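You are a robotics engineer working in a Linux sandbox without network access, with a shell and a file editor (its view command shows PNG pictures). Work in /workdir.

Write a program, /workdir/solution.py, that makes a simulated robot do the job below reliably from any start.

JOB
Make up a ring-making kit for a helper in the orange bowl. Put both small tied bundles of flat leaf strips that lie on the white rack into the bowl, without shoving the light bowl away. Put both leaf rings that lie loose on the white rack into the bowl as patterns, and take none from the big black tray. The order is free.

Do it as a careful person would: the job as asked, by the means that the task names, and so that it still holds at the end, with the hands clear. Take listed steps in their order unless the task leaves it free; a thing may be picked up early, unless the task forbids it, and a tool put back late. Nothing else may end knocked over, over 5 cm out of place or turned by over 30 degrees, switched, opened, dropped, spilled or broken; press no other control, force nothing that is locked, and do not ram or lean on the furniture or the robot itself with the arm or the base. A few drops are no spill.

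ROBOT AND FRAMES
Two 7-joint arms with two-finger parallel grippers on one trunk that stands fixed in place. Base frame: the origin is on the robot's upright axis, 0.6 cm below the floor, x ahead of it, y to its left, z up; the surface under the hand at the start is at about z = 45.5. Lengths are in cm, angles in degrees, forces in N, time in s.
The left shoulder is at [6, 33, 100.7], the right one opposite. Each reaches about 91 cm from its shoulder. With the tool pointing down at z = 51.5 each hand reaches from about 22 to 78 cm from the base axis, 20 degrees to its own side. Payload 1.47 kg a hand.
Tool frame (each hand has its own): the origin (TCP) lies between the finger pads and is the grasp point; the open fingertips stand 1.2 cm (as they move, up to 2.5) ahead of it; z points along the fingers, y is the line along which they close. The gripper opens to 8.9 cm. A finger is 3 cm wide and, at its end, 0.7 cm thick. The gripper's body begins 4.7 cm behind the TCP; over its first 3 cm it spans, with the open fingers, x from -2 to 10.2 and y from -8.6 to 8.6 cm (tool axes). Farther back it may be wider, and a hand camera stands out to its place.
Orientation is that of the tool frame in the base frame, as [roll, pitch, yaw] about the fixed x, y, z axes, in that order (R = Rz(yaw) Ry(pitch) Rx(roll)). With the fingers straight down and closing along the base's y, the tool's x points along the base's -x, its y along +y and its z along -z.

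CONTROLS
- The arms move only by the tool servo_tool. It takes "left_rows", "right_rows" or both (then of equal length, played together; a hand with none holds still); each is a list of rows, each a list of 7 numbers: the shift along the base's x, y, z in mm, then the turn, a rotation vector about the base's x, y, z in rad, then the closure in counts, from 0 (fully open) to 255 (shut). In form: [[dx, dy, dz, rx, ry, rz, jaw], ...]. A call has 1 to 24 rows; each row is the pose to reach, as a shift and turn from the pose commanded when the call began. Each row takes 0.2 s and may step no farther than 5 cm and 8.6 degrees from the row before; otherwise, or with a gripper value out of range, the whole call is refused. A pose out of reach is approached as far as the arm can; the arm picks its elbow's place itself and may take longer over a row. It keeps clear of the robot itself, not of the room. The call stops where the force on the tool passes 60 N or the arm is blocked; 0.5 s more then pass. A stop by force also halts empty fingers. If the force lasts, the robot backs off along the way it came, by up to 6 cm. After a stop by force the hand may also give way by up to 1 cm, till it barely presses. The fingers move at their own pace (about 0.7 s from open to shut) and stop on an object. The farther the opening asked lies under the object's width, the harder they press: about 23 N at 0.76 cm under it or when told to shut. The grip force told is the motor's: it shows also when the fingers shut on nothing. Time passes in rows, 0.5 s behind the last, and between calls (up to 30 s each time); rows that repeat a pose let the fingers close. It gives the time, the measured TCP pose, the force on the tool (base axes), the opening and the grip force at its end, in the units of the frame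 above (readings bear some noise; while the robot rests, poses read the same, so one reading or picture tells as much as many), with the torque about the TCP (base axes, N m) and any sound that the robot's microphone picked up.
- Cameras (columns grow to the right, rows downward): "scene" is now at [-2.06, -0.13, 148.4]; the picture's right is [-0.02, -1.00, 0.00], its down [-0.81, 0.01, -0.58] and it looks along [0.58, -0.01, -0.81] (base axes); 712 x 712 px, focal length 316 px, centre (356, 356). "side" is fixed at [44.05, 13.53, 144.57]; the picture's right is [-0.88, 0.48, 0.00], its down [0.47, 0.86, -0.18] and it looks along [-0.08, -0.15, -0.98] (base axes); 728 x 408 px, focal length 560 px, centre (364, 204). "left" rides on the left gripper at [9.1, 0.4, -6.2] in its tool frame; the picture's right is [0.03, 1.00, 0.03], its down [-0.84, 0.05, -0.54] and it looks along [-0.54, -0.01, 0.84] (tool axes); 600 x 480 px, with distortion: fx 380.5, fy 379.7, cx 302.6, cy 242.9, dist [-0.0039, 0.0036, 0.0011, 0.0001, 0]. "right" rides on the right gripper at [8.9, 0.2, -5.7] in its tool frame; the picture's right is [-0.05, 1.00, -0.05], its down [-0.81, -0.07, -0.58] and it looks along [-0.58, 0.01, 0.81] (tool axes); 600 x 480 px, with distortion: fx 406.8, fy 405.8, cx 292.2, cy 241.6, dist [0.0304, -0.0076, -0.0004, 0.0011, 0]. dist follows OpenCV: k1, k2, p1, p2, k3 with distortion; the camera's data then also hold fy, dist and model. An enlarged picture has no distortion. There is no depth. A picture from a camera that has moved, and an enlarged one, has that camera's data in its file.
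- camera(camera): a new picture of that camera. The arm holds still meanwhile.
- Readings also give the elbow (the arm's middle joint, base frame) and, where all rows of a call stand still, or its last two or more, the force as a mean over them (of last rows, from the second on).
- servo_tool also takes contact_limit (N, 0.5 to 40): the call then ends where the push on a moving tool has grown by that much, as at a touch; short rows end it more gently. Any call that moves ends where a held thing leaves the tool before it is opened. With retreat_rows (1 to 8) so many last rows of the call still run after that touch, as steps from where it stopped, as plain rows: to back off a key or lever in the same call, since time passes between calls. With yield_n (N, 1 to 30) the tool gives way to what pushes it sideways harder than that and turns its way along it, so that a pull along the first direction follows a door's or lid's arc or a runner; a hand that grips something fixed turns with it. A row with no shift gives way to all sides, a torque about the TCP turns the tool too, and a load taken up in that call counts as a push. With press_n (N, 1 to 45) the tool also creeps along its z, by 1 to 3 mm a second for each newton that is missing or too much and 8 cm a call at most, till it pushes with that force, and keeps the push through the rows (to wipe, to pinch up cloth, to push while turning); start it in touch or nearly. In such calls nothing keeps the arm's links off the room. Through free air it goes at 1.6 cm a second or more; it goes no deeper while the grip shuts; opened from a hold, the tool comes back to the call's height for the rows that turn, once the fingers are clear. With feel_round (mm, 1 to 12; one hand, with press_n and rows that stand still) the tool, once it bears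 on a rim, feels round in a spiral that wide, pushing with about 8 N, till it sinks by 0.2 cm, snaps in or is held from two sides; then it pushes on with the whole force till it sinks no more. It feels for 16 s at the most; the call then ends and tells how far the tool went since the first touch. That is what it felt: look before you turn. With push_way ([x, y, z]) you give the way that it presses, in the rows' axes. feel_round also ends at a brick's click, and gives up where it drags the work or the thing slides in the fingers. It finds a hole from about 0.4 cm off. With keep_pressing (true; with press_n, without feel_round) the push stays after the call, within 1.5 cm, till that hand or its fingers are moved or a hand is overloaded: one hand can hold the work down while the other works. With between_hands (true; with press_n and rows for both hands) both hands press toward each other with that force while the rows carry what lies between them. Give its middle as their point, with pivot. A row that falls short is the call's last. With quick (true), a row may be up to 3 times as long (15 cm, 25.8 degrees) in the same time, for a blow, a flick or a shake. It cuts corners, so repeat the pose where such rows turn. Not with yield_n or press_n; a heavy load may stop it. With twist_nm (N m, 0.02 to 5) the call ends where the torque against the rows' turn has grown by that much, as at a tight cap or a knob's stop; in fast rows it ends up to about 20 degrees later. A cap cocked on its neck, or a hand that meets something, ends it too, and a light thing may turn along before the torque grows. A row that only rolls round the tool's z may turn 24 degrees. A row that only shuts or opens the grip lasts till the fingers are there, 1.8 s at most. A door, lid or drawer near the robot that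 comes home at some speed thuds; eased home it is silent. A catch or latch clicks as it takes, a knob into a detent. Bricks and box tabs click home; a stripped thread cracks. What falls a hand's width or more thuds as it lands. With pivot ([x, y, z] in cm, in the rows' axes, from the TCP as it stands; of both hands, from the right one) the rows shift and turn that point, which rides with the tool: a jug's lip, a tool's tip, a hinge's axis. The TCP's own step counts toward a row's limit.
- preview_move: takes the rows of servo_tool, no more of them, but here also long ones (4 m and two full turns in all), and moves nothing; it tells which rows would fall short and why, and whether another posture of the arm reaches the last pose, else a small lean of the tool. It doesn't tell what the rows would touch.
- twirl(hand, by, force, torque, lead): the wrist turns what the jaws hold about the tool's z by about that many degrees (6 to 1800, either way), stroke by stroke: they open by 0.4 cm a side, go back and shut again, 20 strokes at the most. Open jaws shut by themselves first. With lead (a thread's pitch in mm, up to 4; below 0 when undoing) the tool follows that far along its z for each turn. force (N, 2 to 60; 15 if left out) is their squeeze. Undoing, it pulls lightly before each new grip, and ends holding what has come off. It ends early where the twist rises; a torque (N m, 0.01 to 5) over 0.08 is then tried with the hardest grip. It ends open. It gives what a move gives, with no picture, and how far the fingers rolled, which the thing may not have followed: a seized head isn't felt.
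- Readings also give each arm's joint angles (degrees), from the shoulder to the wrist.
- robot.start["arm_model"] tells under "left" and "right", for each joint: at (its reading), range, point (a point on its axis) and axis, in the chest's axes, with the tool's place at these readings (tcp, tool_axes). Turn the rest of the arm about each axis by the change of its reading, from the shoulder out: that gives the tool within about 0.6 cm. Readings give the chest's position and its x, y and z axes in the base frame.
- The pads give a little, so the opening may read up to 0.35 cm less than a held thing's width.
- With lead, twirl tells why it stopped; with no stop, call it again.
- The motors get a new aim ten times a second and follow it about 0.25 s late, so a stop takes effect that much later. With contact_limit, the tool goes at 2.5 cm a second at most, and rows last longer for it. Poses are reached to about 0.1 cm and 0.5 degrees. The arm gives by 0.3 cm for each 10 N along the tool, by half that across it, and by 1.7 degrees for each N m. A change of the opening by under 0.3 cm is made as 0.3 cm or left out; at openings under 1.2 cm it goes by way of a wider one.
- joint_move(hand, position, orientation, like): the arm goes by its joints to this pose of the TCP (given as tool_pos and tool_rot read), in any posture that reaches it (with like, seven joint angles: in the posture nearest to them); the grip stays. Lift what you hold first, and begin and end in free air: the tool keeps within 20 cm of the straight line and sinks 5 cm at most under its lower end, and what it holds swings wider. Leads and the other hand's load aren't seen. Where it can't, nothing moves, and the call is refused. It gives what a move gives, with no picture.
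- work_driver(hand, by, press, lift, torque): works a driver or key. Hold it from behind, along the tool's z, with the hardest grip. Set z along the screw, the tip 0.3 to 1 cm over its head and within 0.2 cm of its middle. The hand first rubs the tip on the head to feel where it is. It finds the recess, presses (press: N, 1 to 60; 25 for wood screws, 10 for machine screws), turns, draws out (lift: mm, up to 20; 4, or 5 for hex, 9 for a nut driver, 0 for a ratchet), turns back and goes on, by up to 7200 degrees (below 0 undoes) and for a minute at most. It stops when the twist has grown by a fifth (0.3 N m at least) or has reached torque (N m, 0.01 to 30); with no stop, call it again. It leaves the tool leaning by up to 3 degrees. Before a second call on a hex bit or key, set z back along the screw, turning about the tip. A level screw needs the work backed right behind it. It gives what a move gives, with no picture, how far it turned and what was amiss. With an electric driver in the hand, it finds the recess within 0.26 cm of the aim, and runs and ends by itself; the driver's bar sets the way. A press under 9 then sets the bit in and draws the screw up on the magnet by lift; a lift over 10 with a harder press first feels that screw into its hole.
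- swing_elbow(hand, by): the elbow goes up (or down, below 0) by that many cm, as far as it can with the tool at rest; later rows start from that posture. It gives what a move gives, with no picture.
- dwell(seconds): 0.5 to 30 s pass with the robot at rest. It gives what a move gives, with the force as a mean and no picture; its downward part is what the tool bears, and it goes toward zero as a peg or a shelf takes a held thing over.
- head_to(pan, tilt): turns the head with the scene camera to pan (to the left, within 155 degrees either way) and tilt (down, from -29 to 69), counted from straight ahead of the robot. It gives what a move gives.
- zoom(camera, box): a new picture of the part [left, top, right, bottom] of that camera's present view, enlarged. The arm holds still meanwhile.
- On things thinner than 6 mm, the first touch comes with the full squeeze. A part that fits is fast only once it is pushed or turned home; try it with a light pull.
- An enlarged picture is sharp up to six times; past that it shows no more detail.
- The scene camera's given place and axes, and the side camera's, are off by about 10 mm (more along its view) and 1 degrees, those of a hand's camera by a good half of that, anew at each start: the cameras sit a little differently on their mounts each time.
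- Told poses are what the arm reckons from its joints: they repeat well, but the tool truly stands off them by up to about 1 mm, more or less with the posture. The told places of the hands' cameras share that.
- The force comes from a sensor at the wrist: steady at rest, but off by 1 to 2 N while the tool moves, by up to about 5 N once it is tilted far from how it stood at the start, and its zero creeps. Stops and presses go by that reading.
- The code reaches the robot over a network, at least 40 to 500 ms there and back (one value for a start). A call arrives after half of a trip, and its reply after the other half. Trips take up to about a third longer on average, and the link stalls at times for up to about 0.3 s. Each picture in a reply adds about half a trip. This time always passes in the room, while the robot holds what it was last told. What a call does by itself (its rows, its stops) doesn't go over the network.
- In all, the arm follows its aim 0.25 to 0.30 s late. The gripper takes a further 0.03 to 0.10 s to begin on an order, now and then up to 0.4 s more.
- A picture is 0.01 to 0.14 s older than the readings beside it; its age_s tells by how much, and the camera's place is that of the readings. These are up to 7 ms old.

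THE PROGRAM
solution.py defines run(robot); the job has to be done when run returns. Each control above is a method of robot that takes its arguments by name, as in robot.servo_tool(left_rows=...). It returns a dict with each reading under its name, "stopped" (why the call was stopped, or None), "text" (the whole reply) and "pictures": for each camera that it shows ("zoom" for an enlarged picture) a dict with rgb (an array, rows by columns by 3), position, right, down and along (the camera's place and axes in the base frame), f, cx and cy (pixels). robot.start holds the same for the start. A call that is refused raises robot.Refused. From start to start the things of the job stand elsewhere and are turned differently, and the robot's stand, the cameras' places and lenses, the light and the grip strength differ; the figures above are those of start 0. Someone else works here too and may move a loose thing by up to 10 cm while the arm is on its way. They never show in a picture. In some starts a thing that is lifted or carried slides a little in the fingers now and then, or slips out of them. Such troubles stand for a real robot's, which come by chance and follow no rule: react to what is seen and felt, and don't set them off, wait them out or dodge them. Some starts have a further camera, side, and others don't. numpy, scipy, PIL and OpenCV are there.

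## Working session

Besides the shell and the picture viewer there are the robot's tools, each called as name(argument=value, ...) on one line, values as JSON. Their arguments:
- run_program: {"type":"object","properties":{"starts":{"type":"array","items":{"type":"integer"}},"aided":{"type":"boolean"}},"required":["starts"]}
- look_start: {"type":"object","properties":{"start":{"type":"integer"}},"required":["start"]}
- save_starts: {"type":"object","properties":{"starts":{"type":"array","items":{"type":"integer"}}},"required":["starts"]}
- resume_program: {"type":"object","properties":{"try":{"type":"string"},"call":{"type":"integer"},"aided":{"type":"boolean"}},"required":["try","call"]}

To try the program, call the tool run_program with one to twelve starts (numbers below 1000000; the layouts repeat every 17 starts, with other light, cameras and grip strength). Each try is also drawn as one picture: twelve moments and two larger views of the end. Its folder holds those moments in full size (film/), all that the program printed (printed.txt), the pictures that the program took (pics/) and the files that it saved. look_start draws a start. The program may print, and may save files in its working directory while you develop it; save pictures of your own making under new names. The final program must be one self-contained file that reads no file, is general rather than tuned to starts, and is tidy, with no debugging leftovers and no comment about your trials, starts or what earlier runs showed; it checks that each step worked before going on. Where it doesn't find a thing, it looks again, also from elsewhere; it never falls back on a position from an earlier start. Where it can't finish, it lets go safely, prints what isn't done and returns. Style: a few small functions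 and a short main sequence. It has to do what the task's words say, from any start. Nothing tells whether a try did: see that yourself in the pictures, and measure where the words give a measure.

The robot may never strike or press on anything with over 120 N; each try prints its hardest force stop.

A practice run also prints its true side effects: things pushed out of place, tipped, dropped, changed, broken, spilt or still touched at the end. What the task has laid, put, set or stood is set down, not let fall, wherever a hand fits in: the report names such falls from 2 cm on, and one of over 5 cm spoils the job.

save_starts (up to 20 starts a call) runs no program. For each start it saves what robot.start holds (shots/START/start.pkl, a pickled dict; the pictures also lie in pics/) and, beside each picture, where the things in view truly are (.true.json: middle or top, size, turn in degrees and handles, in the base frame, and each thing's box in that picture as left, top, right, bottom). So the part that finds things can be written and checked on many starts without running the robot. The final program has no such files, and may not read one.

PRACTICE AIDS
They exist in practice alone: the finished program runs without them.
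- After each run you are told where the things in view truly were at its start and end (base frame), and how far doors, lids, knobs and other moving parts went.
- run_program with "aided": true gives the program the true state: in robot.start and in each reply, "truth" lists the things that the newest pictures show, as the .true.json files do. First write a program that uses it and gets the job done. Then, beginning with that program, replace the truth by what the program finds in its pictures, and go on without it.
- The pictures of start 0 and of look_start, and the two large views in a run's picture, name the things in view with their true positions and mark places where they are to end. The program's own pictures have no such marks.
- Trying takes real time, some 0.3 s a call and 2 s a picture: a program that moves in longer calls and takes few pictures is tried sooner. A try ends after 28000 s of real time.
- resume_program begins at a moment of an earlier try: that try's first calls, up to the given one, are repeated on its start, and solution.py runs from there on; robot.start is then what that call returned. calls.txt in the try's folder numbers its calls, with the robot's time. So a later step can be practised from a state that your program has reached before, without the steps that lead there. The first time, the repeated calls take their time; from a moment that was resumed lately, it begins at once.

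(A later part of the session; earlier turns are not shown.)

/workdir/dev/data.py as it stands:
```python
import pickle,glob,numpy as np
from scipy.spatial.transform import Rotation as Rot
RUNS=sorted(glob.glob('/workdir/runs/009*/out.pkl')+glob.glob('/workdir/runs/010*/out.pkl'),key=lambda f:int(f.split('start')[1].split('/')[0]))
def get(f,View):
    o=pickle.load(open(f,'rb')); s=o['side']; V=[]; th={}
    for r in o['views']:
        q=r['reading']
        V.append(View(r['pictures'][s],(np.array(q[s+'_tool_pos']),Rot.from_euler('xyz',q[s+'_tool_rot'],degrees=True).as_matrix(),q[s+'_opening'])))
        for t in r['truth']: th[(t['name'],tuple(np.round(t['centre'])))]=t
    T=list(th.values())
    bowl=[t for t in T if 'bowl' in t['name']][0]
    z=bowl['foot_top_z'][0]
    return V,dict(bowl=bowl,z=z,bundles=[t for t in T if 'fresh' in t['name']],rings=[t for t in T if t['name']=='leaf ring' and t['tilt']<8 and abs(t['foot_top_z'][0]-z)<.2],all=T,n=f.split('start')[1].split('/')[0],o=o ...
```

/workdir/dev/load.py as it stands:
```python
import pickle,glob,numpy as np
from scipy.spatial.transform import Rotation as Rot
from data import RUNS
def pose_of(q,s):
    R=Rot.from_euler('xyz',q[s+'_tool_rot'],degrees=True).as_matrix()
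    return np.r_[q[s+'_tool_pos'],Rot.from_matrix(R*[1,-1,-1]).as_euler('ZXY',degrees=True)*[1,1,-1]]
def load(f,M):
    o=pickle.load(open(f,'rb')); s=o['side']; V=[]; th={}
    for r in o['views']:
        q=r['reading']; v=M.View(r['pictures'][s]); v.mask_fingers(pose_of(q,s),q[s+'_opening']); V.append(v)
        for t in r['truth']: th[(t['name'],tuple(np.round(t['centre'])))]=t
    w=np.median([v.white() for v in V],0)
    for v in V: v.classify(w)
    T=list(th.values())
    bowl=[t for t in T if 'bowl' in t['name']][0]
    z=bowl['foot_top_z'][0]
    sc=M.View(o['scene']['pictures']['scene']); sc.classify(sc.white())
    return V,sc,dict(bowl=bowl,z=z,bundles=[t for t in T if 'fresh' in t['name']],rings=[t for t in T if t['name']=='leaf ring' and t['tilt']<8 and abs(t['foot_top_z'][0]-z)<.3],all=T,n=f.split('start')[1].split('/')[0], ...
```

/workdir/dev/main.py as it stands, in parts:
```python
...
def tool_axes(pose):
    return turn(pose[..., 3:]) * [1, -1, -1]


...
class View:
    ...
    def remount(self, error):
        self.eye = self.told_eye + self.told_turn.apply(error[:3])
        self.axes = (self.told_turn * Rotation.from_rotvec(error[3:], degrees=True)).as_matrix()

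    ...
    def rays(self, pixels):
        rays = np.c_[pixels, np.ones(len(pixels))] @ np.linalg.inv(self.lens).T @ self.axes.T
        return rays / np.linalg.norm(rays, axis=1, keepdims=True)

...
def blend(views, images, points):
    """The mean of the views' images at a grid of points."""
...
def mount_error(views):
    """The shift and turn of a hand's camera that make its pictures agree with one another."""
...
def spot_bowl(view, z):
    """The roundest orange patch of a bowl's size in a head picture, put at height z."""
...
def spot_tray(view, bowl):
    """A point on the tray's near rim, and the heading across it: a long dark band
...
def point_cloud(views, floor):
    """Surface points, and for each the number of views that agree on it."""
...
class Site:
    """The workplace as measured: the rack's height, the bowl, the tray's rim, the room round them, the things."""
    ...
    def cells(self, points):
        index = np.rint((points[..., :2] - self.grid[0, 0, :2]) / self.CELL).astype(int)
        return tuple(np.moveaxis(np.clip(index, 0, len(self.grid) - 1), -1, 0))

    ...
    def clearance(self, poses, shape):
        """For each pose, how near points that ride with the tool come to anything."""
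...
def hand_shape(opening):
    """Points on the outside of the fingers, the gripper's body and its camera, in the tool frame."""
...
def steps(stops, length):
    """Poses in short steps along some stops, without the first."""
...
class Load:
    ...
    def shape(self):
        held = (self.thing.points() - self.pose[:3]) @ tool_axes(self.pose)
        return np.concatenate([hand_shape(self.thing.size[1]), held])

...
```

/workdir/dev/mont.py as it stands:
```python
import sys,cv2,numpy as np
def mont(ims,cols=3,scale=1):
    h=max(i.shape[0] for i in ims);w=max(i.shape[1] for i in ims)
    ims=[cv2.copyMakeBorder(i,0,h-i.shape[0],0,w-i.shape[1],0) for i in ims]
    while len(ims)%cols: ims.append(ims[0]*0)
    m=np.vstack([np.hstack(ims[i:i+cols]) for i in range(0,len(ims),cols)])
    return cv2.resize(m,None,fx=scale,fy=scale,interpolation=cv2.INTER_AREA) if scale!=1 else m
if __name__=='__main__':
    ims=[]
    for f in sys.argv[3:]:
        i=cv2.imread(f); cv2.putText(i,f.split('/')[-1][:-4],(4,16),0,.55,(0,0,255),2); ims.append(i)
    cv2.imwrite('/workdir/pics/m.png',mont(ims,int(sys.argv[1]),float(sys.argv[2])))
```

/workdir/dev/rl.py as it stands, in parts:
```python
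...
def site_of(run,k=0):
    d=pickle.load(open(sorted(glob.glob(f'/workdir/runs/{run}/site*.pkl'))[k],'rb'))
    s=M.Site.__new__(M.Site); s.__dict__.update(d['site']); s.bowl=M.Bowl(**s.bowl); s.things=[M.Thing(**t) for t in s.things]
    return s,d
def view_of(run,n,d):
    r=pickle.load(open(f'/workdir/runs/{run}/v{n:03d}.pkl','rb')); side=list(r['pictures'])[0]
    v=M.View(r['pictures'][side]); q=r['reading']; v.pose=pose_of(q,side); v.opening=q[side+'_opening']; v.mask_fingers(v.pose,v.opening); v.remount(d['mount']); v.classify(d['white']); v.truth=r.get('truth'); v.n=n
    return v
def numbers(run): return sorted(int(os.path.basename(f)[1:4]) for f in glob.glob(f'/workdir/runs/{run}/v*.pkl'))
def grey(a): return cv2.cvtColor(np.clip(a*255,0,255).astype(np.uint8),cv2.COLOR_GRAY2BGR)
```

```bash
cd /workdir && cat runs/013_start27/printed.txt | cut -c1-250 | sed -n '10,140p'
```

```text
  #22 t29 l [ 69.3  58.   74.4 -39.   -1.3   8.1] err 0.07 [-11  58 -20  69  30  55 -78] F [0.2, -0.2, 0.1] open 8.88 0.0 
bowl now [39.03 35.5  50.03]
SITE left floor 43.97 bowl [39.03 35.5  50.03] 9.38 rim [69.2 31.7 51.8] 358.5 mount [ 0.19  0.15 -0.16  0.31  0.31 -0.1 ]
   ring [63.26 64.43 45.54] [-8.  0.  0.] 0.83
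   ring [61.42 50.93 45.54] [7. 0. 0.] 0.78
   bundle [61.   36.97 45.21] [68.  0.  0.] 0.9
   bundle [52.11 35.23 45.21] [75.  0.  0.] 0.84
plan [62.8 64.2 47.8  6.5  4.  12. ] cost 0.58 strain 0.2 twist 22.0
preview every row is in reach
grip clearance [1.74 3.83 5.23 6.14] opening 5.2
  #25 t48 l [60.2 63.  60.4  6.5  4.  12. ] err 0.07 [ -9  63 -20  92  52  20 -58] F [0.2, -0.2, -0.1] open 5.21 0.0 
bowl now None
close look #26 ring [63.09 64.46 45.54] [-9.  0.  0.] score 0.81 err [-0.01  0.16 -0.26] yaw -2.0 tilt 4
  #27 t49 l [61.3 63.7 54.1  6.5  4.  12. ] err 0.06 [-12  75 -18  80  51  19 -56] F [0.1, -0.2, -0.2] open 5.21 0.2 
bowl now None
close look #28 ring [63.07 64.43 45.54] [-4.  0.  0.] score 0.77 err [-0.03  0.13 -0.26] yaw -2.0 tilt 4
  #29 t52 l [62.6 64.2 47.8  6.5  4.  12. ] err 0.14 [-15  89 -18  64  48  21 -51] F [-0.2, -0.5, -0.1] open 5.21 0.0 
  #30 t54 l [62.6 64.3 47.8  6.5  4.  12. ] err 0.07 [-14  89 -18  64  48  21 -51] F [0.2, -0.5, 1.0] open 3.31 6.5 
  #31 t56 l [61.1 63.6 55.5  6.4  4.  12. ] err 0.09 [-11  73 -18  83  52  19 -58] F [-0.1, -0.3, -0.1] open 3.31 6.9 
lifted #32 tcp [61.02 63.54 55.44] | ring [61.5, 63.8, 53.4] yaw -2.0 tilt 3 z [51.6, 55.2]
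plan [ 40.9  33.7  49.2 -83.6   4.   12. ] cost 0.6 strain 0.1 twist 85.0
preview every row is in reach
release [ 2.02 -2.22 -3.4 ] [266.   0.   0.] toward -96.0 clear [1.74]
  #34 t60 l [ 40.9  33.7  55.8 -83.6   4.   12. ] err 0.10 [ -33   56   27  140   34  -18 -135] F [0.0, 0.2, 0.0] open 3.31 7.5 
bowl now [39.1  35.5  50.03]
over bowl #35 tcp [40.97 33.75 55.77] | bowl [38.9, 35.6, 47.1] yaw -2.0 tilt 0 z [44.0, 50.1] | ring [41.1, 33.3, 53.7] yaw -92.0 tilt 3 z [51.9, 55.4]
  #36 t63 l [ 41.   33.7  49.2 -83.6   4.   12. ] err 0.12 [ -32   70   24  130   29  -21 -134] F [0.0, -0.2, 0.1] open 3.31 7.0 
lowered #37 tcp [40.86 33.69 49.11] | bowl [38.9, 35.6, 47.1] yaw -2.0 tilt 0 z [44.0, 50.1] | ring [41.0, 33.2, 47.1] yaw -92.0 tilt 3 z [45.3, 48.8]
  #38 t65 l [ 40.9  33.7  49.1 -83.5   3.7  12. ] err 0.02 [ -32   70   24  130   29  -21 -134] F [0.0, -0.2, -0.1] open 4.44 0.0 
  #39 t66 l [ 40.5  34.5  53.  -83.5   3.8  12. ] err 0.06 [ -33   62   25  137   29  -19 -133] F [0.1, -0.1, 0.1] open 4.44 0.1 
  #40 t68 l [ 39.8  36.2  61.2 -83.5   3.8  12. ] err 0.07 [ -36   42   27  148   30  -10 -130] F [-0.1, -0.1, 0.1] open 4.44 0.0 
  #41 t69 l [  40.8   36.    67.5 -107.8   -4.    10.5] err 0.05 [ -12   25    4  144   18   20 -132] F [-0.2, -0.2, 0.2] open 8.88 0.1 
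  #43 t71 l [ 38.6  45.9  64.8 -84.1  -1.8  37.9] err 0.04 [ -46   38   10  130   39   42 -157] F [0.1, -0.3, 0.4] open 8.88 0.0 
bowl now [39.02 35.49 50.03]
in bowl #44 ring [40.97 33.44 46.63] [264.   0.   0.] score 0.89 err [ 0.27 -0.16  0.23] yaw -94.0 tilt 0
plan [ 61.3  51.1  47.4 292.4   0.    6. ] cost 0.07 strain 0.0 twist 86.0
preview every row is in reach
grip clearance [1.49 2.47 3.55 4.52] opening 4.99
  #46 t77 l [ 60.8  52.4  60.3 -67.6   0.    6. ] err 0.10 [ -12   59   -9   93   28   31 -109] F [0.1, -0.1, 0.1] open 4.99 0.1 
bowl now None
close look #47 ring [61.46 50.94 45.54] [14.  0.  0.] score 0.82 err [ 0.26  0.04 -0.26] yaw 2.0 tilt 4
  #48 t79 l [ 61.1  51.8  53.9 -67.6   0.    6. ] err 0.12 [ -13   70   -7   85   28   28 -108] F [0.0, 0.0, 0.1] open 4.99 0.0 
bowl now None
close look #49 ring [61.44 51.03 45.54] [-9.  0.  0.] score 0.88 err [ 0.24  0.13 -0.26] yaw 2.0 tilt 4
  #50 t82 l [ 61.4  51.2  47.4 -67.6   0.    6. ] err 0.10 [ -14   81   -6   74   27   26 -107] F [-0.1, 0.0, 0.0] open 4.99 0.1 
  #51 t84 l [ 61.4  51.3  47.4 -67.7  -0.1   6.1] err 0.05 [ -14   81   -6   74   27   26 -107] F [0.7, 0.1, 1.1] open 3.24 5.4 
  #52 t86 l [ 61.1  52.   55.1 -67.1  -0.1   6.1] err 0.08 [ -13   68   -8   87   28   28 -108] F [-0.2, 0.0, -0.3] open 3.24 5.2 
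lifted #53 tcp [60.99 52.02 55.07] | ring [61.1, 51.7, 53.4] yaw 0.0 tilt 4 z [51.7, 55.2]
plan [36.5 33.7 49.   7.9  0.   0. ] cost 1.7 strain 0.15 twist -7.0
preview every row is in reach
release [-2.42 -1.78 -3.4 ] [66.  0.  0.] toward -96.0 clear [1.12]
  #55 t90 l [36.5 33.7 55.5  7.9  0.   0. ] err 0.05 [-23  59  30 138  65 -28 -62] F [0.4, 0.3, -0.4] open 3.24 5.1 
bowl now [38.78 35.74 50.03]
over bowl #56 tcp [36.57 33.73 55.57] | bowl [38.9, 35.6, 47.1] yaw -2.0 tilt 0 z [44.0, 50.1] | ring [36.8, 33.8, 53.9] yaw 74.0 tilt 10 z [51.9, 55.9] | ring [40.7, 33.6, 46.4] yaw -94.0 tilt 0 z [44.7, 48.0]
  #57 t93 l [36.3 34.  49.   7.9  0.   0. ] err 0.03 [-25  73  28 130  55 -33 -58] F [0.2, 0.1, -0.1] open 3.24 5.1 
lowered #58 tcp [36.31 33.99 48.93] | bowl [38.9, 35.6, 47.1] yaw -2.0 tilt 0 z [44.0, 50.1] | ring [36.6, 34.1, 47.3] yaw 75.0 tilt 10 z [45.2, 49.3] | ring [40.7, 33.6, 46.4] yaw -94.0 tilt 0 z [44.7, 48.0]
  #59 t95 l [36.3 34.  48.9  7.9  0.1 -0.2] err 0.02 [-25  73  28 130  55 -33 -58] F [0.3, -0.1, -0.2] open 4.49 0.0 
  #60 t96 l [36.3 34.  52.9  7.9  0.1 -0.2] err 0.06 [-25  65  29 136  59 -31 -59] F [-0.3, 0.5, -0.2] open 4.49 0.0 
  #61 t98 l [36.3 34.  61.   8.   0.1 -0. ] err 0.04 [-20  45  30 142  81 -21 -71] F [-0.1, -0.2, -0.6] open 4.49 0.1 
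  #62 t102 l [  40.4   36.3   67.5 -107.4   -3.9   10.5] err 0.04 [  -8   24    1  145   22   20 -135] F [0.1, 0.1, -0.4] open 8.88 0.1 
  #64 t104 l [ 38.2  46.1  64.8 -83.5  -2.   37.9] err 0.07 [ -42   38    5  130   42   44 -160] F [-0.1, -0.7, 0.5] open 8.88 0.0 
bowl now [39.02 35.52 50.03]
in bowl #65 ring [36.91 34.31 46.63] [75.  0.  0.] score 0.83 err [0.11 0.11 0.23] yaw 73.0 tilt 0
in bowl #65 ring [40.81 33.5  46.63] [249.   0.   0.] score 0.83 err [ 0.11 -0.1   0.23] yaw -94.0 tilt 0
plan [ 53.4  35.9  48.2 254.9 -20.   18. ] cost 3.62 strain 0.0 twist 109.0
preview every row is in reach
grip clearance [0.92 1.69 2.36 3.59] opening 5.32
  #67 t108 l [  58.6   38.7   59.8 -105.1  -20.    18. ] err 0.14 [  -7   67   -4   75   13   64 -120] F [-0.1, 0.0, 0.2] open 5.28 0.1 
bowl now [39.17 35.36 50.03]
close look #68 bundle [52.1  35.41 45.21] [73.  0.  0.] score 0.86 err [ 0.1   0.01 -0.09] yaw 74.0 tilt 0
  #69 t109 l [  56.    37.5   54.1 -105.1  -20.    18. ] err 0.11 [  -7   72   -2   77   14   57 -120] F [-0.3, 0.2, 0.6] open 5.28 0.0 
bowl now [39.63 35.08 50.03]
close look #70 bundle [52.16 35.36 45.21] [73.  0.  0.] score 0.86 err [ 0.16 -0.04 -0.09] yaw 74.0 tilt 0
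  #71 t112 l [  53.5   36.1   48.3 -105.1  -20.    18. ] err 0.02 [  -6   78   -1   77   14   50 -120] F [0.3, -0.1, -0.1] open 5.28 0.1 
  #72 t114 l [  53.5   36.1   48.3 -105.   -20.    18. ] err 0.31 [  -6   78   -1   77   14   51 -120] F [1.2, 0.9, 0.7] open 3.4 27.7 stopped in row 1 (left hand): the force on the tool passed its limit at 60 N (the readings are from after the stop)
Looking again: stopped in row 1 (left hand): the force on the tool passed its limit at 60 N (the readings are from after the stop); the commanded pose is now the measured one
  #73 t116 l [  62.2   40.8   68.  -105.   -19.9   17.9] err 0.22 [ -10   64   -2   64   10   77 -117] F [0.0, -0.2, -0.9] open 3.44 28.1 
  #74 t119 l [ 28.3  43.9  73.5 -66.2   1.9  26.9] err 0.06 [ -37    1   -2  165   55   32 -158] F [0.1, 0.1, -0.1] open 8.83 0.0  thud
  #76 t122 l [  39.8   38.7   74.1 -128.5   -0.4   21. ] err 0.08 [ -22   16    6  139   14   44 -156] F [-0.2, -0.1, -0.8] open 8.83 0.1 
  #78 t124 l [ 47.4  39.7  74.1 -94.3  -0.1  21.4] err 0.04 [ -20   22    4  131   30   39 -136] F [0.1, 0.0, 0.1] open 8.83 0.1 
  #80 t126 l [ 55.9  40.5  74.  -57.6   1.5  21.8] err 0.05 [ -17   27    4  125   45   26 -112] F [0.1, 0.2, -0.6] open 8.83 0.2 
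  #82 t127 l [ 67.1  46.9  74.1 -82.9  -8.5  21.6] err 0.04 [ -19   58    0   67   21   70 -110] F [0.0, -0.2, 0.1] open 8.83 0.1 
  #84 t129 l [  61.5   52.2   73.8 -119.8    1.4   23.6] err 0.11 [ -27   55    3   72   13   72 -151] F [0.3, 0.7, 0.4] open 8.83 0.0 
  #86 t131 l [ 42.2  53.2  73.8 -78.7  -0.1  24.3] err 0.12 [ -38   23    0  130   33   43 -144] F [-0.2, -0.4, -0.1] open 8.83 0.1 
  #88 t134 l [ 42.8  60.8  73.3 -23.9   8.4  29.9] err 0.05 [ -45   23    4  135   85   22 -148] F [-0.1, 0.3, -0.2] open 8.83 0.1 
  #90 t135 l [ 52.4  63.   73.9 -17.2   7.1  23.5] err 0.12 [ -30   32   -2  120   62   16 -109] F [0.3, 0.7, -0.1] open 8.83 0.0 
  #92 t137 l [ 64.4  62.4  75.2 -49.4  -2.9  12.1] err 0.04 [-23  53 -11  75  26  56 -94] F [0.2, 0.3, -0.2] open 8.83 0.0 
bowl now [38.98 35.49 50.03]
   (weak bundle [68.6 50.3 46.1] [88.  0. -4.] 0.46 )
SITE left floor 43.97 bowl [38.98 35.49 50.03] 9.38 rim [69.2 31.7 51.8] 358.5 mount [ 0.19  0.15 -0.16  0.31  0.31 -0.1 ]
   ring [36.87 34.28 46.63] [75.  0.  0.] 0.83
   ring [40.78 33.46 46.63] [249.   0.   0.] 0.83
   bundle [60.83 36.98 45.21] [68.  0.  0.] 0.91
plan [ 60.8  37.   46.9 248.4   0.    0. ] cost 0.01 strain 0.01 twist 116.0
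preview every row is in reach
grip clearance [1.36 2.16 2.95 4.49] opening 4.67
  #95 t144 l [  60.8   37.    59.9 -111.6    0.     0. ] err 0.10 [   0   55   -3  102    8   22 -122] F [0.1, 0.2, -0.3] open 4.63 0.0 
bowl now None
close look #96 bundle [60.83 36.97 45.21] [68.  0.  0.] score 0.93 err [ 0.13 -0.13 -0.09] yaw 68.0 tilt 0
  #97 t145 l [  60.8   37.    53.4 -111.6    0.     0. ] err 0.16 [   0   66   -4   95   10   19 -123] F [0.0, 0.3, 0.1] open 4.63 0.1 
bowl now None
close look #98 bundle [60.72 36.79 45.21] [69.  0.  0.] score 0.92 err [ 0.02 -0.31 -0.09] yaw 68.0 tilt 0
  #99 t148 l [  60.7   36.8   46.9 -111.6    0.     0. ] err 0.13 [   0   78   -3   85    9   18 -121] F [0.0, 0.1, -0.6] open 4.63 0.1 
  #100 t150 l [  60.6   36.8   46.8 -111.3   -0.2   -0. ] err 0.04 [   0   78   -3   85    9   18 -121] F [0.0, 0.2, -0.1] open 3.24 27.7 
  #101 t152 l [  60.7   36.8   54.5 -111.3   -0.2   -0. ] err 0.08 [   0   64   -3   97    8   20 -121] F [0.1, 0.2, -0.8] open 3.24 28.1 
lifted #102 tcp [60.59 36.71 54.48] | ndle [60.7, 37.0, 53.0] yaw 68.0 tilt 0 z [51.7, 54.3]
plan [ 41.7  34.4  51.6 -85.8  -0.2  14.2] cost 2.4 strain 0.0 twist 88.0
preview every row is in reach
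release [ 2.83 -1.42 -0.29] [ 94.   0. -14.] toward -96.0 clear [1.32]
  #104 t156 l [ 41.7  34.4  56.6 -85.8  -0.2  14.2] err 0.11 [ -29   51   20  138   21   -4 -123] F [0.3, 0.2, -0.8] open 3.24 27.6 
bowl now [38.95 35.41 50.03]
over bowl #105 tcp [41.81 34.42 56.62] | ndle [41.7, 34.3, 55.1] yaw 93.0 tilt 14 z [51.9, 58.3] | bowl [38.9, 35.6, 47.1] yaw -2.0 tilt 0 z [44.0, 50.1] | ring [36.8, 34.2, 46.4] yaw 73.0 tilt 0 z [44.7, 48.0] | ring [40.7, 33.6, 46.4] yaw -94.0 til
  #106 t158 l [ 41.7  34.3  51.6 -85.8  -0.2  14.2] err 0.03 [ -28   62   19  132   19   -9 -123] F [0.0, 0.2, -0.7] open 3.24 28.0 
lowered #107 tcp [41.66 34.35 51.56] | ndle [41.6, 34.2, 50.0] yaw 93.0 tilt 14 z [46.8, 53.2] | bowl [38.9, 35.6, 47.1] yaw -2.0 tilt 0 z [44.0, 50.1] | ring [36.8, 34.2, 46.4] yaw 73.0 tilt 0 z [44.7, 48.0] | ring [40.7, 33.6, 46.4] yaw -94.0 tilt 
  #108 t160 l [ 41.7  34.4  51.6 -85.8  -0.2  14. ] err 0.05 [ -28   62   19  132   19   -9 -123] F [-0.1, 0.2, 0.0] open 4.08 0.1 
  #109 t161 l [ 41.6  35.3  55.4 -85.8  -0.2  14. ] err 0.02 [ -30   54   19  137   18   -5 -122] F [-0.1, 0.1, -0.3] open 4.08 0.0 
  #110 t163 l [ 41.5  37.3  63.6 -85.8  -0.2  14.1] err 0.10 [ -32   35   20  144   24    6 -125] F [-0.1, 0.1, -0.1] open 4.08 0.0 
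  #111 t164 l [  40.6   36.    67.5 -108.    -4.1   10.6] err 0.06 [ -20   25   11  145    9   19 -126] F [0.2, 0.1, 0.0] open 8.88 0.0 
  #113 t166 l [ 38.5  45.8  64.8 -84.1  -1.8  37.9] err 0.09 [ -56   40   18  131   30   38 -152] F [0.2, -0.3, -0.4] open 8.88 0.0 
bowl now [39.02 35.54 50.03]
in bowl #114 bundle [41.61 34.26 49.68] [ 95.   0. -19.] score 0.91 err [ 0.11 -0.04 -0.02] yaw 95.0 tilt 15
Looking again: no further bundle shows on the rack
  #115 t167 l [ 38.4  48.2  68.  -84.   -1.8  38. ] err 0.17 [ -58   35   17  130   28   45 -150] F [-0.2, 0.2, 0.0] open 8.88 0.1 
  #116 t169 l [ 30.9  41.7  74.1 -74.2   0.   21. ] err 0.12 [ -54    0   27  164   46   29 -145] F [0.1, 0.2, -0.2] open 8.88 0.0 
  #118 t172 l [  42.2   35.8   74.2 -134.3   -6.6   20.3] err 0.07 [ -36   22   28  133   -4   48 -138] F [0.0, -0.3, -0.4] open 8.88 0.1 
  #120 t174 l [ 49.8  37.1  74.6 -98.6  -4.7  17.3] err 0.08 [ -35   26   24  126    7   41 -115] F [-0.6, -0.1, -0.5] open 8.88 0.0 
  #122 t176 l [ 58.2  38.1  74.7 -61.1   0.4  15.8] err 0.08 [-27  30  18 121  14  25 -85] F [-0.4, 0.3, -0.3] open 8.88 0.0 
  #124 t177 l [ 68.5  44.2  74.9 -75.9 -10.5  15.2] err 0.07 [-24  58  14  66   3  68 -91] F [0.2, 0.2, 0.5] open 8.88 0.1 
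  #126 t179 l [  63.3   49.7   74.1 -118.7   -4.1   21.2] err 0.07 [ -33   58   20   68   -6   74 -134] F [0.0, 0.0, -0.3] open 8.88 0.1 
  #128 t182 l [ 44.7  50.8  74.3 -84.1  -3.2  19.2] err 0.17 [ -51   25   20  128   11   41 -124] F [0.0, 0.1, -0.3] open 8.88 0.1 
  #130 t186 l [ 44.9  58.6  74.  -28.7  11.3  23.8] err 0.05 [ -71   26   39  139   60    2 -130] F [0.0, 0.3, -0.1] open 8.88 0.0 
```

```bash
cd /workdir && python3 - <<'E'
import pickle,glob,numpy as np,sys
names=set()
for f in sorted(glob.glob('runs/013_start25/v*.pkl')):
    d=pickle.load(open(f,'rb'))
    t=d.get('truth',[])
    names|={x['name'] for x in t}
    s=[(x['name'],tuple(x['centre']),x['yaw']) for x in t if x['name'] in ('big strip bundle',) or 'crate' in x['name']]
    print(f[-7:-4],s, d['reading'].get('left_elbow'))
print(names)
d=pickle.load(open('runs/013_start25/v017.pkl','rb'))
for x in d['truth']: print(x)
E
python3 dev/mont.py 3 0.8 runs/013_start25/pics/*0{07,17,35,44}* ; ls runs/013_start25/pics | head -50
```

```text
003 [] [7.8, 33.78, 130.39]
005 [] [17.31, 35.6, 128.09]
007 [] [20.69, 33.4, 126.6]
009 [] [20.21, 31.19, 126.81]
011 [] [21.0, 27.91, 125.9]
013 [] [29.91, 19.69, 112.42]
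015 [] [32.49, 24.59, 111.18]
017 [] [26.31, 33.5, 122.51]
019 [] [27.6, 34.31, 121.2]
021 [] [28.3, 26.1, 119.18]
023 [] [29.99, 20.39, 113.0]
026 [] [32.4, 20.31, 106.0]
028 [] [32.18, 18.99, 99.01]
032 [] [32.29, 18.99, 100.71]
035 [] [33.32, 42.91, 106.98]
037 [] [34.09, 42.72, 101.0]
042 [] [25.91, 43.4, 120.29]
044 [('big strip bundle', (58.9, 30.9, 44.7), -84.0)] [29.3, 45.8, 114.1]
047 [] [33.69, 25.19, 108.33]
049 [] [34.21, 23.81, 102.6]
053 [] [34.3, 24.0, 103.39]
056 [] [32.12, 23.71, 111.5]
058 [] [33.91, 23.31, 104.8]
063 [] [25.99, 44.92, 119.2]
065 [('big strip bundle', (58.9, 30.9, 44.7), -84.0)] [27.0, 51.89, 110.1]
068 [] [33.89, 29.29, 110.3]
070 [] [34.98, 28.4, 105.29]
074 [] [34.9, 28.58, 106.02]
077 [] [32.91, 43.21, 108.3]
079 [] [34.22, 41.9, 104.29]
084 [] [25.21, 47.7, 117.99]
086 [('big strip bundle', (58.9, 30.9, 44.7), -84.0)] [26.49, 52.77, 109.27]
089 [] [34.61, 32.4, 108.81]
091 [] [35.49, 30.01, 103.39]
095 [] [35.51, 30.79, 104.01]
098 [] [30.71, 48.21, 107.39]
100 [] [31.1, 48.91, 102.69]
105 [] [26.0, 45.7, 118.68]
107 [('big strip bundle', (58.9, 30.9, 44.7), -84.0)] [26.6, 52.7, 109.2]
{'big strip bundle', 'orange bowl', 'long-leaved seedling', 'fresh strip bundle', 'leaf ring', 'rib offcut', 'cabbage seedling', 'leaf strip'}
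{'name': 'fresh strip bundle', 'centre': [39.3, 0.5, 41.7], 'size': [15.2, 3.4, 2.5], 'yaw': 180.0, 'tilt': 0, 'foot_top_z': [40.5, 43.0]}
{'name': 'orange bowl', 'centre': [37.9, 21.8, 43.4], 'size': [18.0, 17.6, 5.8], 'yaw': -75.0, 'tilt': 0, 'foot_top_z': [40.5, 46.3]}
{'name': 'fresh strip bundle', 'centre': [40.9, 8.0, 41.7], 'size': [15.2, 3.4, 2.5], 'yaw': 9.0, 'tilt': 0, 'foot_top_z': [40.5, 43.0]}
{'name': 'leaf ring', 'centre': [55.0, 0.8, 42.0], 'size': [3.7, 3.6, 3.0], 'yaw': -97.0, 'tilt': 0, 'foot_top_z': [40.5, 43.5]}
{'name': 'leaf ring', 'centre': [68.8, 3.4, 42.0], 'size': [3.7, 3.5, 3.0], 'yaw': -87.0, 'tilt': 0, 'foot_top_z': [40.5, 43.5]}
{'name': 'leaf strip', 'centre': [63.2, 25.8, 51.2], 'size': [10.7, 1.2, 0.2], 'yaw': -114.0, 'tilt': 9, 'foot_top_z': [50.4, 51.9]}
{'name': 'leaf strip', 'centre': [66.2, 26.0, 51.4], 'size': [10.0, 2.8, 0.2], 'yaw': -63.0, 'tilt': 9, 'foot_top_z': [51.0, 51.8]}
{'name': 'leaf strip', 'centre': [59.8, 27.5, 48.7], 'size': [11.5, 2.4, 0.2], 'yaw': -82.0, 'tilt': 2, 'foot_top_z': [48.5, 49.0]}
{'name': 'leaf strip', 'centre': [65.4, 32.8, 51.4], 'size': [8.6, 1.4, 0.2], 'yaw': -78.0, 'tilt': 9, 'foot_top_z': [51.1, 51.6]}
{'name': 'leaf strip', 'centre': [68.2, 25.2, 50.8], 'size': [11.1, 2.0, 0.2], 'yaw': -162.0, 'tilt': 0, 'foot_top_z': [50.7, 50.9]}
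{'name': 'leaf strip', 'centre': [65.1, 34.1, 51.2], 'size': [13.1, 2.2, 0.2], 'yaw': -61.0, 'tilt': 9, 'foot_top_z': [50.6, 51.8]}
{'name': 'leaf strip', 'centre': [69.0, 28.1, 51.3], 'size': [12.4, 2.8, 0.2], 'yaw': -96.0, 'tilt': 6, 'foot_top_z': [50.8, 51.8]}
{'name': 'leaf strip', 'centre': [70.3, 24.7, 51.6], 'size': [10.0, 2.2, 0.2], 'yaw': -123.0, 'tilt': 6, 'foot_top_z': [51.0, 52.1]}
{'name': 'leaf strip', 'centre': [69.6, 25.9, 51.0], 'size': [10.5, 2.4, 0.2], 'yaw': -68.0, 'tilt': 0, 'foot_top_z': [50.9, 51.1]}
{'name': 'leaf strip', 'centre': [65.3, 35.7, 51.6], 'size': [9.0, 2.0, 0.2], 'yaw': -105.0, 'tilt': 8, 'foot_top_z': [51.1, 52.1]}
{'name': 'leaf strip', 'centre': [61.8, 37.6, 50.9], 'size': [10.4, 2.7, 0.2], 'yaw': -80.0, 'tilt': 12, 'foot_top_z': [50.5, 51.4]}
000_left.json
000_left.png
000_right.json
000_right.png
000_scene.json
000_scene.png
000_side.json
000_side.png
003_scene.json
003_scene.png
005_left.json
005_left.png
008_left.json
008_left.png
010_left.json
010_left.png
012_left.json
012_left.png
015_left.json
015_left.png
017_left.json
017_left.png
020_left.json
020_left.png
022_left.json
022_left.png
025_left.json
025_left.png
027_left.json
027_left.png
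031_left.json
031_left.png
034_left.json
034_left.png
039_left.json
039_left.png
043_left.json
043_left.png
045_left.json
045_left.png
052_left.json
052_left.png
054_left.json
054_left.png
058_left.json
058_left.png
061_left.json
061_left.png
066_left.json
066_left.png[ WARN:0@0.009] global loadsave.cpp:275 findDecoder imread_('runs/013_start25/pics/*007*'): can't open/read file: check file path/integrity
[ WARN:0@0.019] global loadsave.cpp:275 findDecoder imread_('runs/013_start25/pics/*035*'): can't open/read file: check file path/integrity
[ WARN:0@0.019] global loadsave.cpp:275 findDecoder imread_('runs/013_start25/pics/*044*'): can't open/read file: check file path/integrity
Traceback (most recent call last):
  File "/workdir/dev/mont.py", line 12, in <module>
    cv2.imwrite('/workdir/pics/m.png',mont(ims,int(sys.argv[1]),float(sys.argv[2])))
                                      ~~~~^^^^^^^^^^^^^^^^^^^^^^^^^^^^^^^^^^^^^^^^^
  File "/workdir/dev/mont.py", line 3, in mont
    h=max(i.shape[0] for i in ims);w=max(i.shape[1] for i in ims)
  File "/workdir/dev/mont.py", line 3, in <genexpr>
    h=max(i.shape[0] for i in ims);w=max(i.shape[1] for i in ims)
          ^^^^^^^
AttributeError: 'NoneType' object has no attribute 'shape'
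```

```bash
cd /workdir && python3 - <<'E'
import pickle,numpy as np,cv2
ims=[]
for n in (3,5,17,19,35,44):
    d=pickle.load(open(f'runs/013_start25/v{n:03d}.pkl','rb'))
    p=list(d['pictures'].values())[0]
    im=cv2.resize(np.asarray(p['rgb'],np.uint8)[...,::-1],(600,480))
    ims.append(im)
cv2.imwrite('pics/m.png',np.vstack([np.hstack(ims[:3]),np.hstack(ims[3:])]))
E
for s in 8 25; do ls shots/$s/pics 2>/dev/null | head -3; grep -l "big strip" shots/$s/pics/*.true.json 2>/dev/null; done; python3 - <<'E'
import json,glob
for s in range(17):
    for f in sorted(glob.glob(f'/workdir/shots/{s}/pics/*.true.json')):
        d=json.load(open(f))
        L=d if isinstance(d,list) else d.get('things',d)
        b=[x for x in L if 'big strip' in x['name']]
        if b: print(s,f[-20:],b[0]); break
E
```

```text
000_left.json
000_left.png
000_left.true.json
```

View /workdir/pics/m.png

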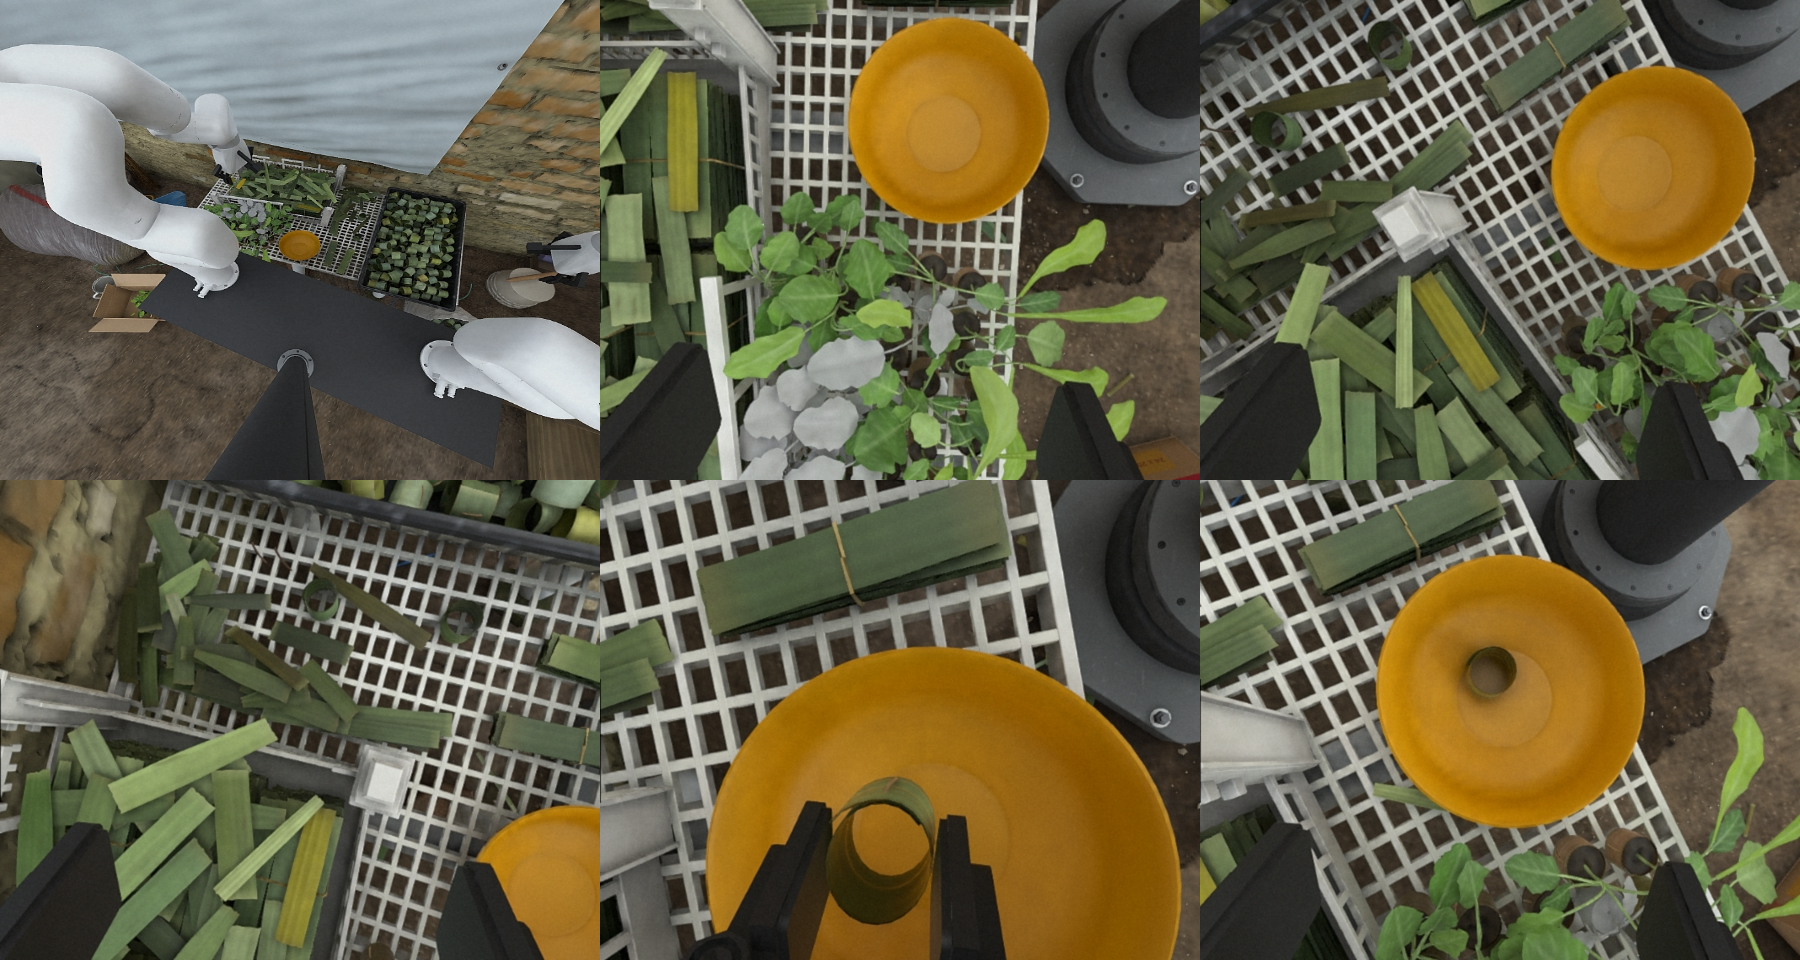

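```bash
cd /workdir && cat dev/rl.py; grep -n "" runs/013_start25/calls.txt | sed -n 33,36p | cut -c1-1500
```

```text
import pickle,glob,numpy as np,cv2,os
import main as M
from load import pose_of
from mont import mont
np.set_printoptions(suppress=True,linewidth=200)
M.dbg=print
def site_of(run,k=0):
    d=pickle.load(open(sorted(glob.glob(f'/workdir/runs/{run}/site*.pkl'))[k],'rb'))
    s=M.Site.__new__(M.Site); s.__dict__.update(d['site']); s.bowl=M.Bowl(**s.bowl); s.things=[M.Thing(**t) for t in s.things]
    return s,d
def view_of(run,n,d):
    r=pickle.load(open(f'/workdir/runs/{run}/v{n:03d}.pkl','rb')); side=list(r['pictures'])[0]
    v=M.View(r['pictures'][side]); q=r['reading']; v.pose=pose_of(q,side); v.opening=q[side+'_opening']; v.mask_fingers(v.pose,v.opening); v.remount(d['mount']); v.classify(d['white']); v.truth=r.get('truth'); v.n=n
    return v
def numbers(run): return sorted(int(os.path.basename(f)[1:4]) for f in glob.glob(f'/workdir/runs/{run}/v*.pkl'))
def grey(a): return cv2.cvtColor(np.clip(a*255,0,255).astype(np.uint8),cv2.COLOR_GRAY2BGR)
33:33 66.7 s preview_move
34:34 70.4 s servo_tool
35:35 70.8 s camera
36:36 74.4 s servo_tool
```

```bash
cd /workdir/dev && cat fake.py; sed -n 318,346p main.py; cat > /tmp/b.py <<'E'
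import sys; sys.path.insert(0,'/workdir/dev')
from rl import *
run='013_start25'
s,d=site_of(run)
views=[view_of(run,n,d) for n in range(5,24,2)]
pts,votes=M.point_cloud(views,s.floor)
H=np.zeros(s.grid.shape[:2]); 
p=pts[votes>=3]; np.maximum.at(H,s.cells(p),p[:,2]-s.floor+1)
a=cv2.applyColorMap(np.clip(H*12,0,255).astype(np.uint8),cv2.COLORMAP_JET)
b=grey(np.minimum(s.room/10,1))
b[s.room==0]=(0,0,160)
sh=M.hand_shape(3.6)
path=M.steps(np.array([[65,5.4,51.6,-39.8,3.9,23.8],[38.7,20.1,51.9,-99.8,3.9,23.8]]),1.5)
print(s.clearance(path,sh).round(1))
P=path[:,None,:3]+sh@M.tool_axes(path).transpose(0,2,1)
P=P[P[...,2]<s.floor+19]
b[s.cells(P)]=(0,255,0)
top=np.dstack([M.blend(views,[v.rgb[...,2-c] for v in views],s.grid+14*M.UP) for c in range(3)]).astype(np.uint8)
ims=[cv2.resize(x[::-1,::-1][50:190,50:190],None,fx=4,fy=4,interpolation=cv2.INTER_NEAREST) for x in (a,b,top)]
cv2.imwrite('/workdir/pics/m.png',np.hstack(ims))
# the post's top, triangulated
def tri(L):
    A=0;B=0
    for n,px in L:
        v=view_of(run,n,d); r=v.rays(np.array([px],float))[0]; Q=np.eye(3)-np.outer(r,r); A=A+Q; B=B+Q@v.eye
    return np.linalg.solve(A,B)
t=tri([(17,(210,218)),(19,(380,300))]); print('post top',t,'room',s.room[s.cells(t)],s.floor)
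E
python3 /tmp/b.py
```

```text
"""Dry run of the planners on recorded surveys."""
import main as M; from main import *; from load import *; import time,sys
from multiprocessing import Pool
cv2.setNumThreads(1); np.set_printoptions(suppress=True,linewidth=200)
class R:
    start={}
    def preview_move(s,**k): return {'text':'ok'}
def put(arm,p,op=8.8): arm.reading={arm.side+'_tool_pos':p[:3],arm.side+'_tool_rot':Rotation.from_matrix(tool_axes(p)).as_euler('xyz',degrees=True),arm.side+'_opening':op}
def one(f):
    out=[]; M.dbg=lambda *a: out.append(' '.join(map(str,a))) if a[0] not in ('preview','bowl now') else 0
    V,sc,T=load(f,M); b=spot_bowl(sc,49); rim,h=spot_tray(sc,b); e=mount_error(V)
    for v in V: v.remount(e)
    t=time.time(); s=Site(V,b,rim,h); arms=[Arm(R(),'left'),Arm(R(),'right')]; survey=outlooks(b,h)
    arms.sort(key=lambda arm: max(np.linalg.norm(aim - arm.shoulder) for _, aim, _ in survey[-2:])); arm=arms[0]
    out.append(f'== {T["n"]} {arm.side} ({T["side"]}) {[(x.kind[0],round(float(x.score),2)) for x in s.things]} {time.time()-t:.1f}s')
    for k in range(4):
        put(arm,np.r_[s.bowl.top+20*UP,bearing(s.bowl.top-arm.shoulder)-100*arm.sign,0,20]); t=time.time()
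        try:
            th,ang,op,stops=plan_next(arm,s); s.things.remove(th); ld=Load(th,grips(th,ang[None])[0][0])
            put(arm,raised(ld.pose,ld.pose[2]+carrying_lift(s,th)),th.size[1]); pose,stops,slot=plan_release(arm,s,ld); s.things.append(slot)
            out[-4:]=[' '.join(out[-4:-2]),'     '+' '.join(out[-2:])+f' z {stops[1][2]-s.floor:.1f} {time.time()-t:.1f}s']
        except Trouble as x: out.append(str(x))
    print('\n'.join(out),flush=True)
with Pool(2) as p: p.map(one,[f for f in RUNS if f.split('start')[1].split('/')[0] in sys.argv[1:]],1)
        heights[score > best] = z
        best = np.maximum(best, score)
    return np.where(mean(halved(view.valid)) > 0.99, heights, np.nan)


def point_cloud(views, floor):
    """Surface points, and for each the number of views that agree on it."""
    maps = [stereo_heights(v, sorted(views, key=lambda o: np.linalg.norm(o.eye - v.eye))[1:6], floor) for v in views]
    points = np.concatenate([v.on_level(np.argwhere(np.isfinite(m))[:, ::-1] * 2 + 0.5, m[np.isfinite(m)])
                             for v, m in zip(views, maps)])
    votes = sum(abs(ndimage.map_coordinates(m, v.project(points).T[::-1] / 2 - 0.25, order=0) - points[:, 2]) < 0.45
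                for v, m in zip(views, maps))
    return points[votes >= 2], votes[votes >= 2]


def fit_tray(points, floor, rim, heading):
    """Refine the tray's near rim: the longest level line of points near the rough one.
    Gives a point on its outer top edge and the heading across it."""
    near = points[(abs((points - rim) @ unit(heading)) < 7) & (abs(points[:, 2] - floor - 8.5) < 3.5)] - rim
    best = (0, None, None)
    for angle in heading + np.arange(-10, 10.1, 0.5):
        cells = np.c_[near @ unit(angle), near[:, 2] + rim[2] - floor, near @ unit(angle + 90)]
        counts, (across, high, _) = np.histogramdd(cells, (np.arange(-7, 7, 0.25), np.arange(5, 12, 0.25), np.arange(-40, 40, 1.5)))
        length = np.minimum(ndimage.uniform_filter(counts, (3, 3, 1)), 0.5).sum(2)
        i, j = np.unravel_index(np.argmax(length), length.shape)
        if length[i, j] > best[0]:
            best = (length[i, j], angle, cells[(abs(cells[:, 0] - across[i]) < 1.5) & (abs(cells[:, 1] - high[j] - 0.12) < 0.5)])
    length, angle, cells = best
    if length < 5:
[4.4 3.6 3.5 2.9 3.  2.7 3.  3.  3.4 3.7 4.1 3.5 2.7 2.7 2.8 3.1 3.1 3.8 4.  4.  4. ]
post top [57.50817788 17.07507179 54.45302643] room 4.949747468305833 40.34877747670995
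```

View /workdir/pics/m.png

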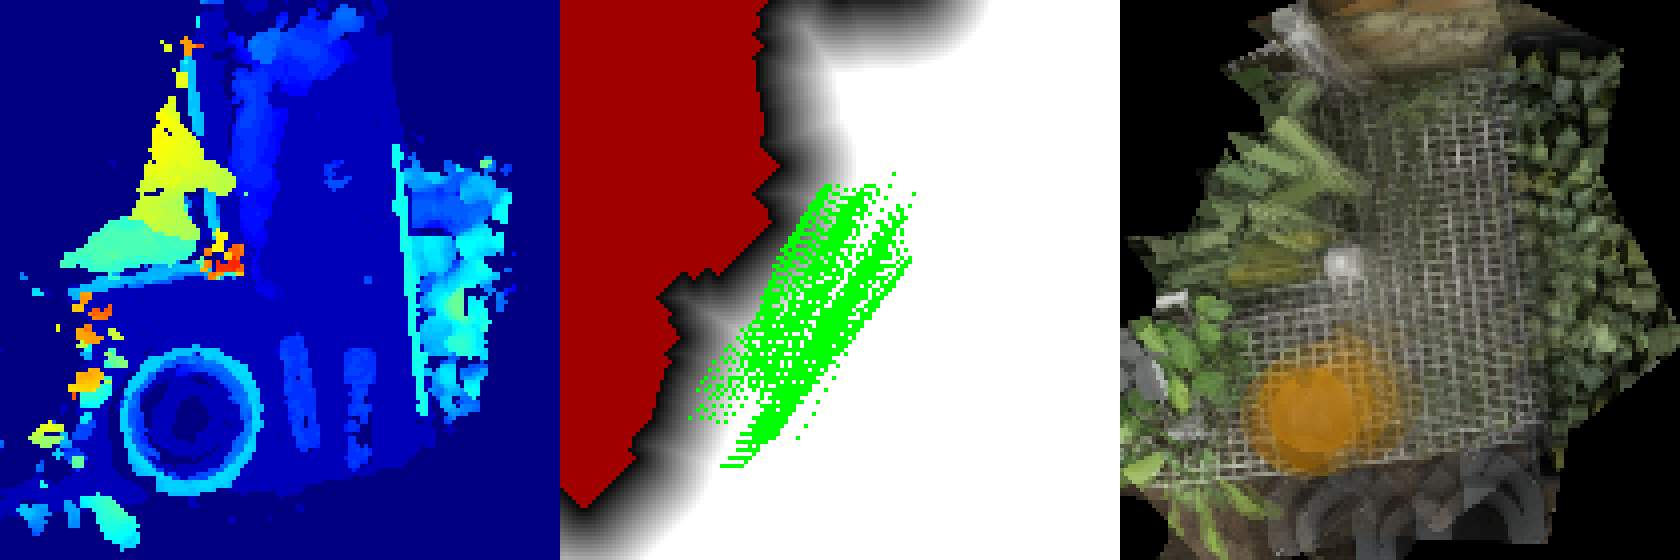

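```bash
cd /workdir/dev && cat load.py; cat > clouds.py <<'E'
"""Cache sites and point clouds of all recorded surveys."""
import main as M; from main import *; from load import *; import rl,pickle,os,glob
from multiprocessing import Pool
cv2.setNumThreads(1)
M.dbg=lambda *a:0
os.makedirs('/workdir/cache',exist_ok=True)
def one(job):
    kind,f=job; name=f.split('/')[-2] if kind=='old' else f
    out=f'/workdir/cache/{name}.pkl'
    if os.path.exists(out): return
    if kind=='old':
        V,sc,T=load(f,M); b=spot_bowl(sc,49); rim,h=spot_tray(sc,b); e=mount_error(V)
        for v in V: v.remount(e)
        s=Site(V,b,rim,h)
    else:
        s,d=rl.site_of(f); n=int(sorted(glob.glob(f'/workdir/runs/{f}/site*.pkl'))[0][-7:-4])
        V=[rl.view_of(f,k,d) for k in rl.numbers(f) if n-19<k<=n]
    p,v=point_cloud(V,s.floor)
    pickle.dump((s,p,v),open(out,'wb'))
jobs=[('old',f) for f in RUNS]+[('new',os.path.basename(r)) for r in sorted(glob.glob('/workdir/runs/*')) if glob.glob(r+'/site*.pkl')]
with Pool(2) as p: p.map(one,jobs,1)
E
time python3 clouds.py; ls ../cache
```

```text
import pickle,glob,numpy as np
from scipy.spatial.transform import Rotation as Rot
from data import RUNS
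def pose_of(q,s):
    R=Rot.from_euler('xyz',q[s+'_tool_rot'],degrees=True).as_matrix()
    return np.r_[q[s+'_tool_pos'],Rot.from_matrix(R*[1,-1,-1]).as_euler('ZXY',degrees=True)*[1,1,-1]]
def load(f,M):
    o=pickle.load(open(f,'rb')); s=o['side']; V=[]; th={}
    for r in o['views']:
        q=r['reading']; v=M.View(r['pictures'][s]); v.mask_fingers(pose_of(q,s),q[s+'_opening']); V.append(v)
        for t in r['truth']: th[(t['name'],tuple(np.round(t['centre'])))]=t
    w=np.median([v.white() for v in V],0)
    for v in V: v.classify(w)
    T=list(th.values())
    bowl=[t for t in T if 'bowl' in t['name']][0]
    z=bowl['foot_top_z'][0]
    sc=M.View(o['scene']['pictures']['scene']); sc.classify(sc.white())
    return V,sc,dict(bowl=bowl,z=z,bundles=[t for t in T if 'fresh' in t['name']],rings=[t for t in T if t['name']=='leaf ring' and t['tilt']<8 and abs(t['foot_top_z'][0]-z)<.3],all=T,n=f.split('start')[1].split('/')[0],side=s)
009_start0.pkl
009_start10.pkl
009_start8.pkl
010_start1.pkl
010_start11.pkl
010_start13.pkl
010_start15.pkl
010_start16.pkl
010_start2.pkl
010_start3.pkl
010_start4.pkl
010_start5.pkl
010_start7.pkl
011_start0.pkl
012_start0.pkl
013_start24.pkl
013_start25.pkl
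013_start27.pkl
real	3m8.632s
user	6m9.124s
sys	0m1.686s
```

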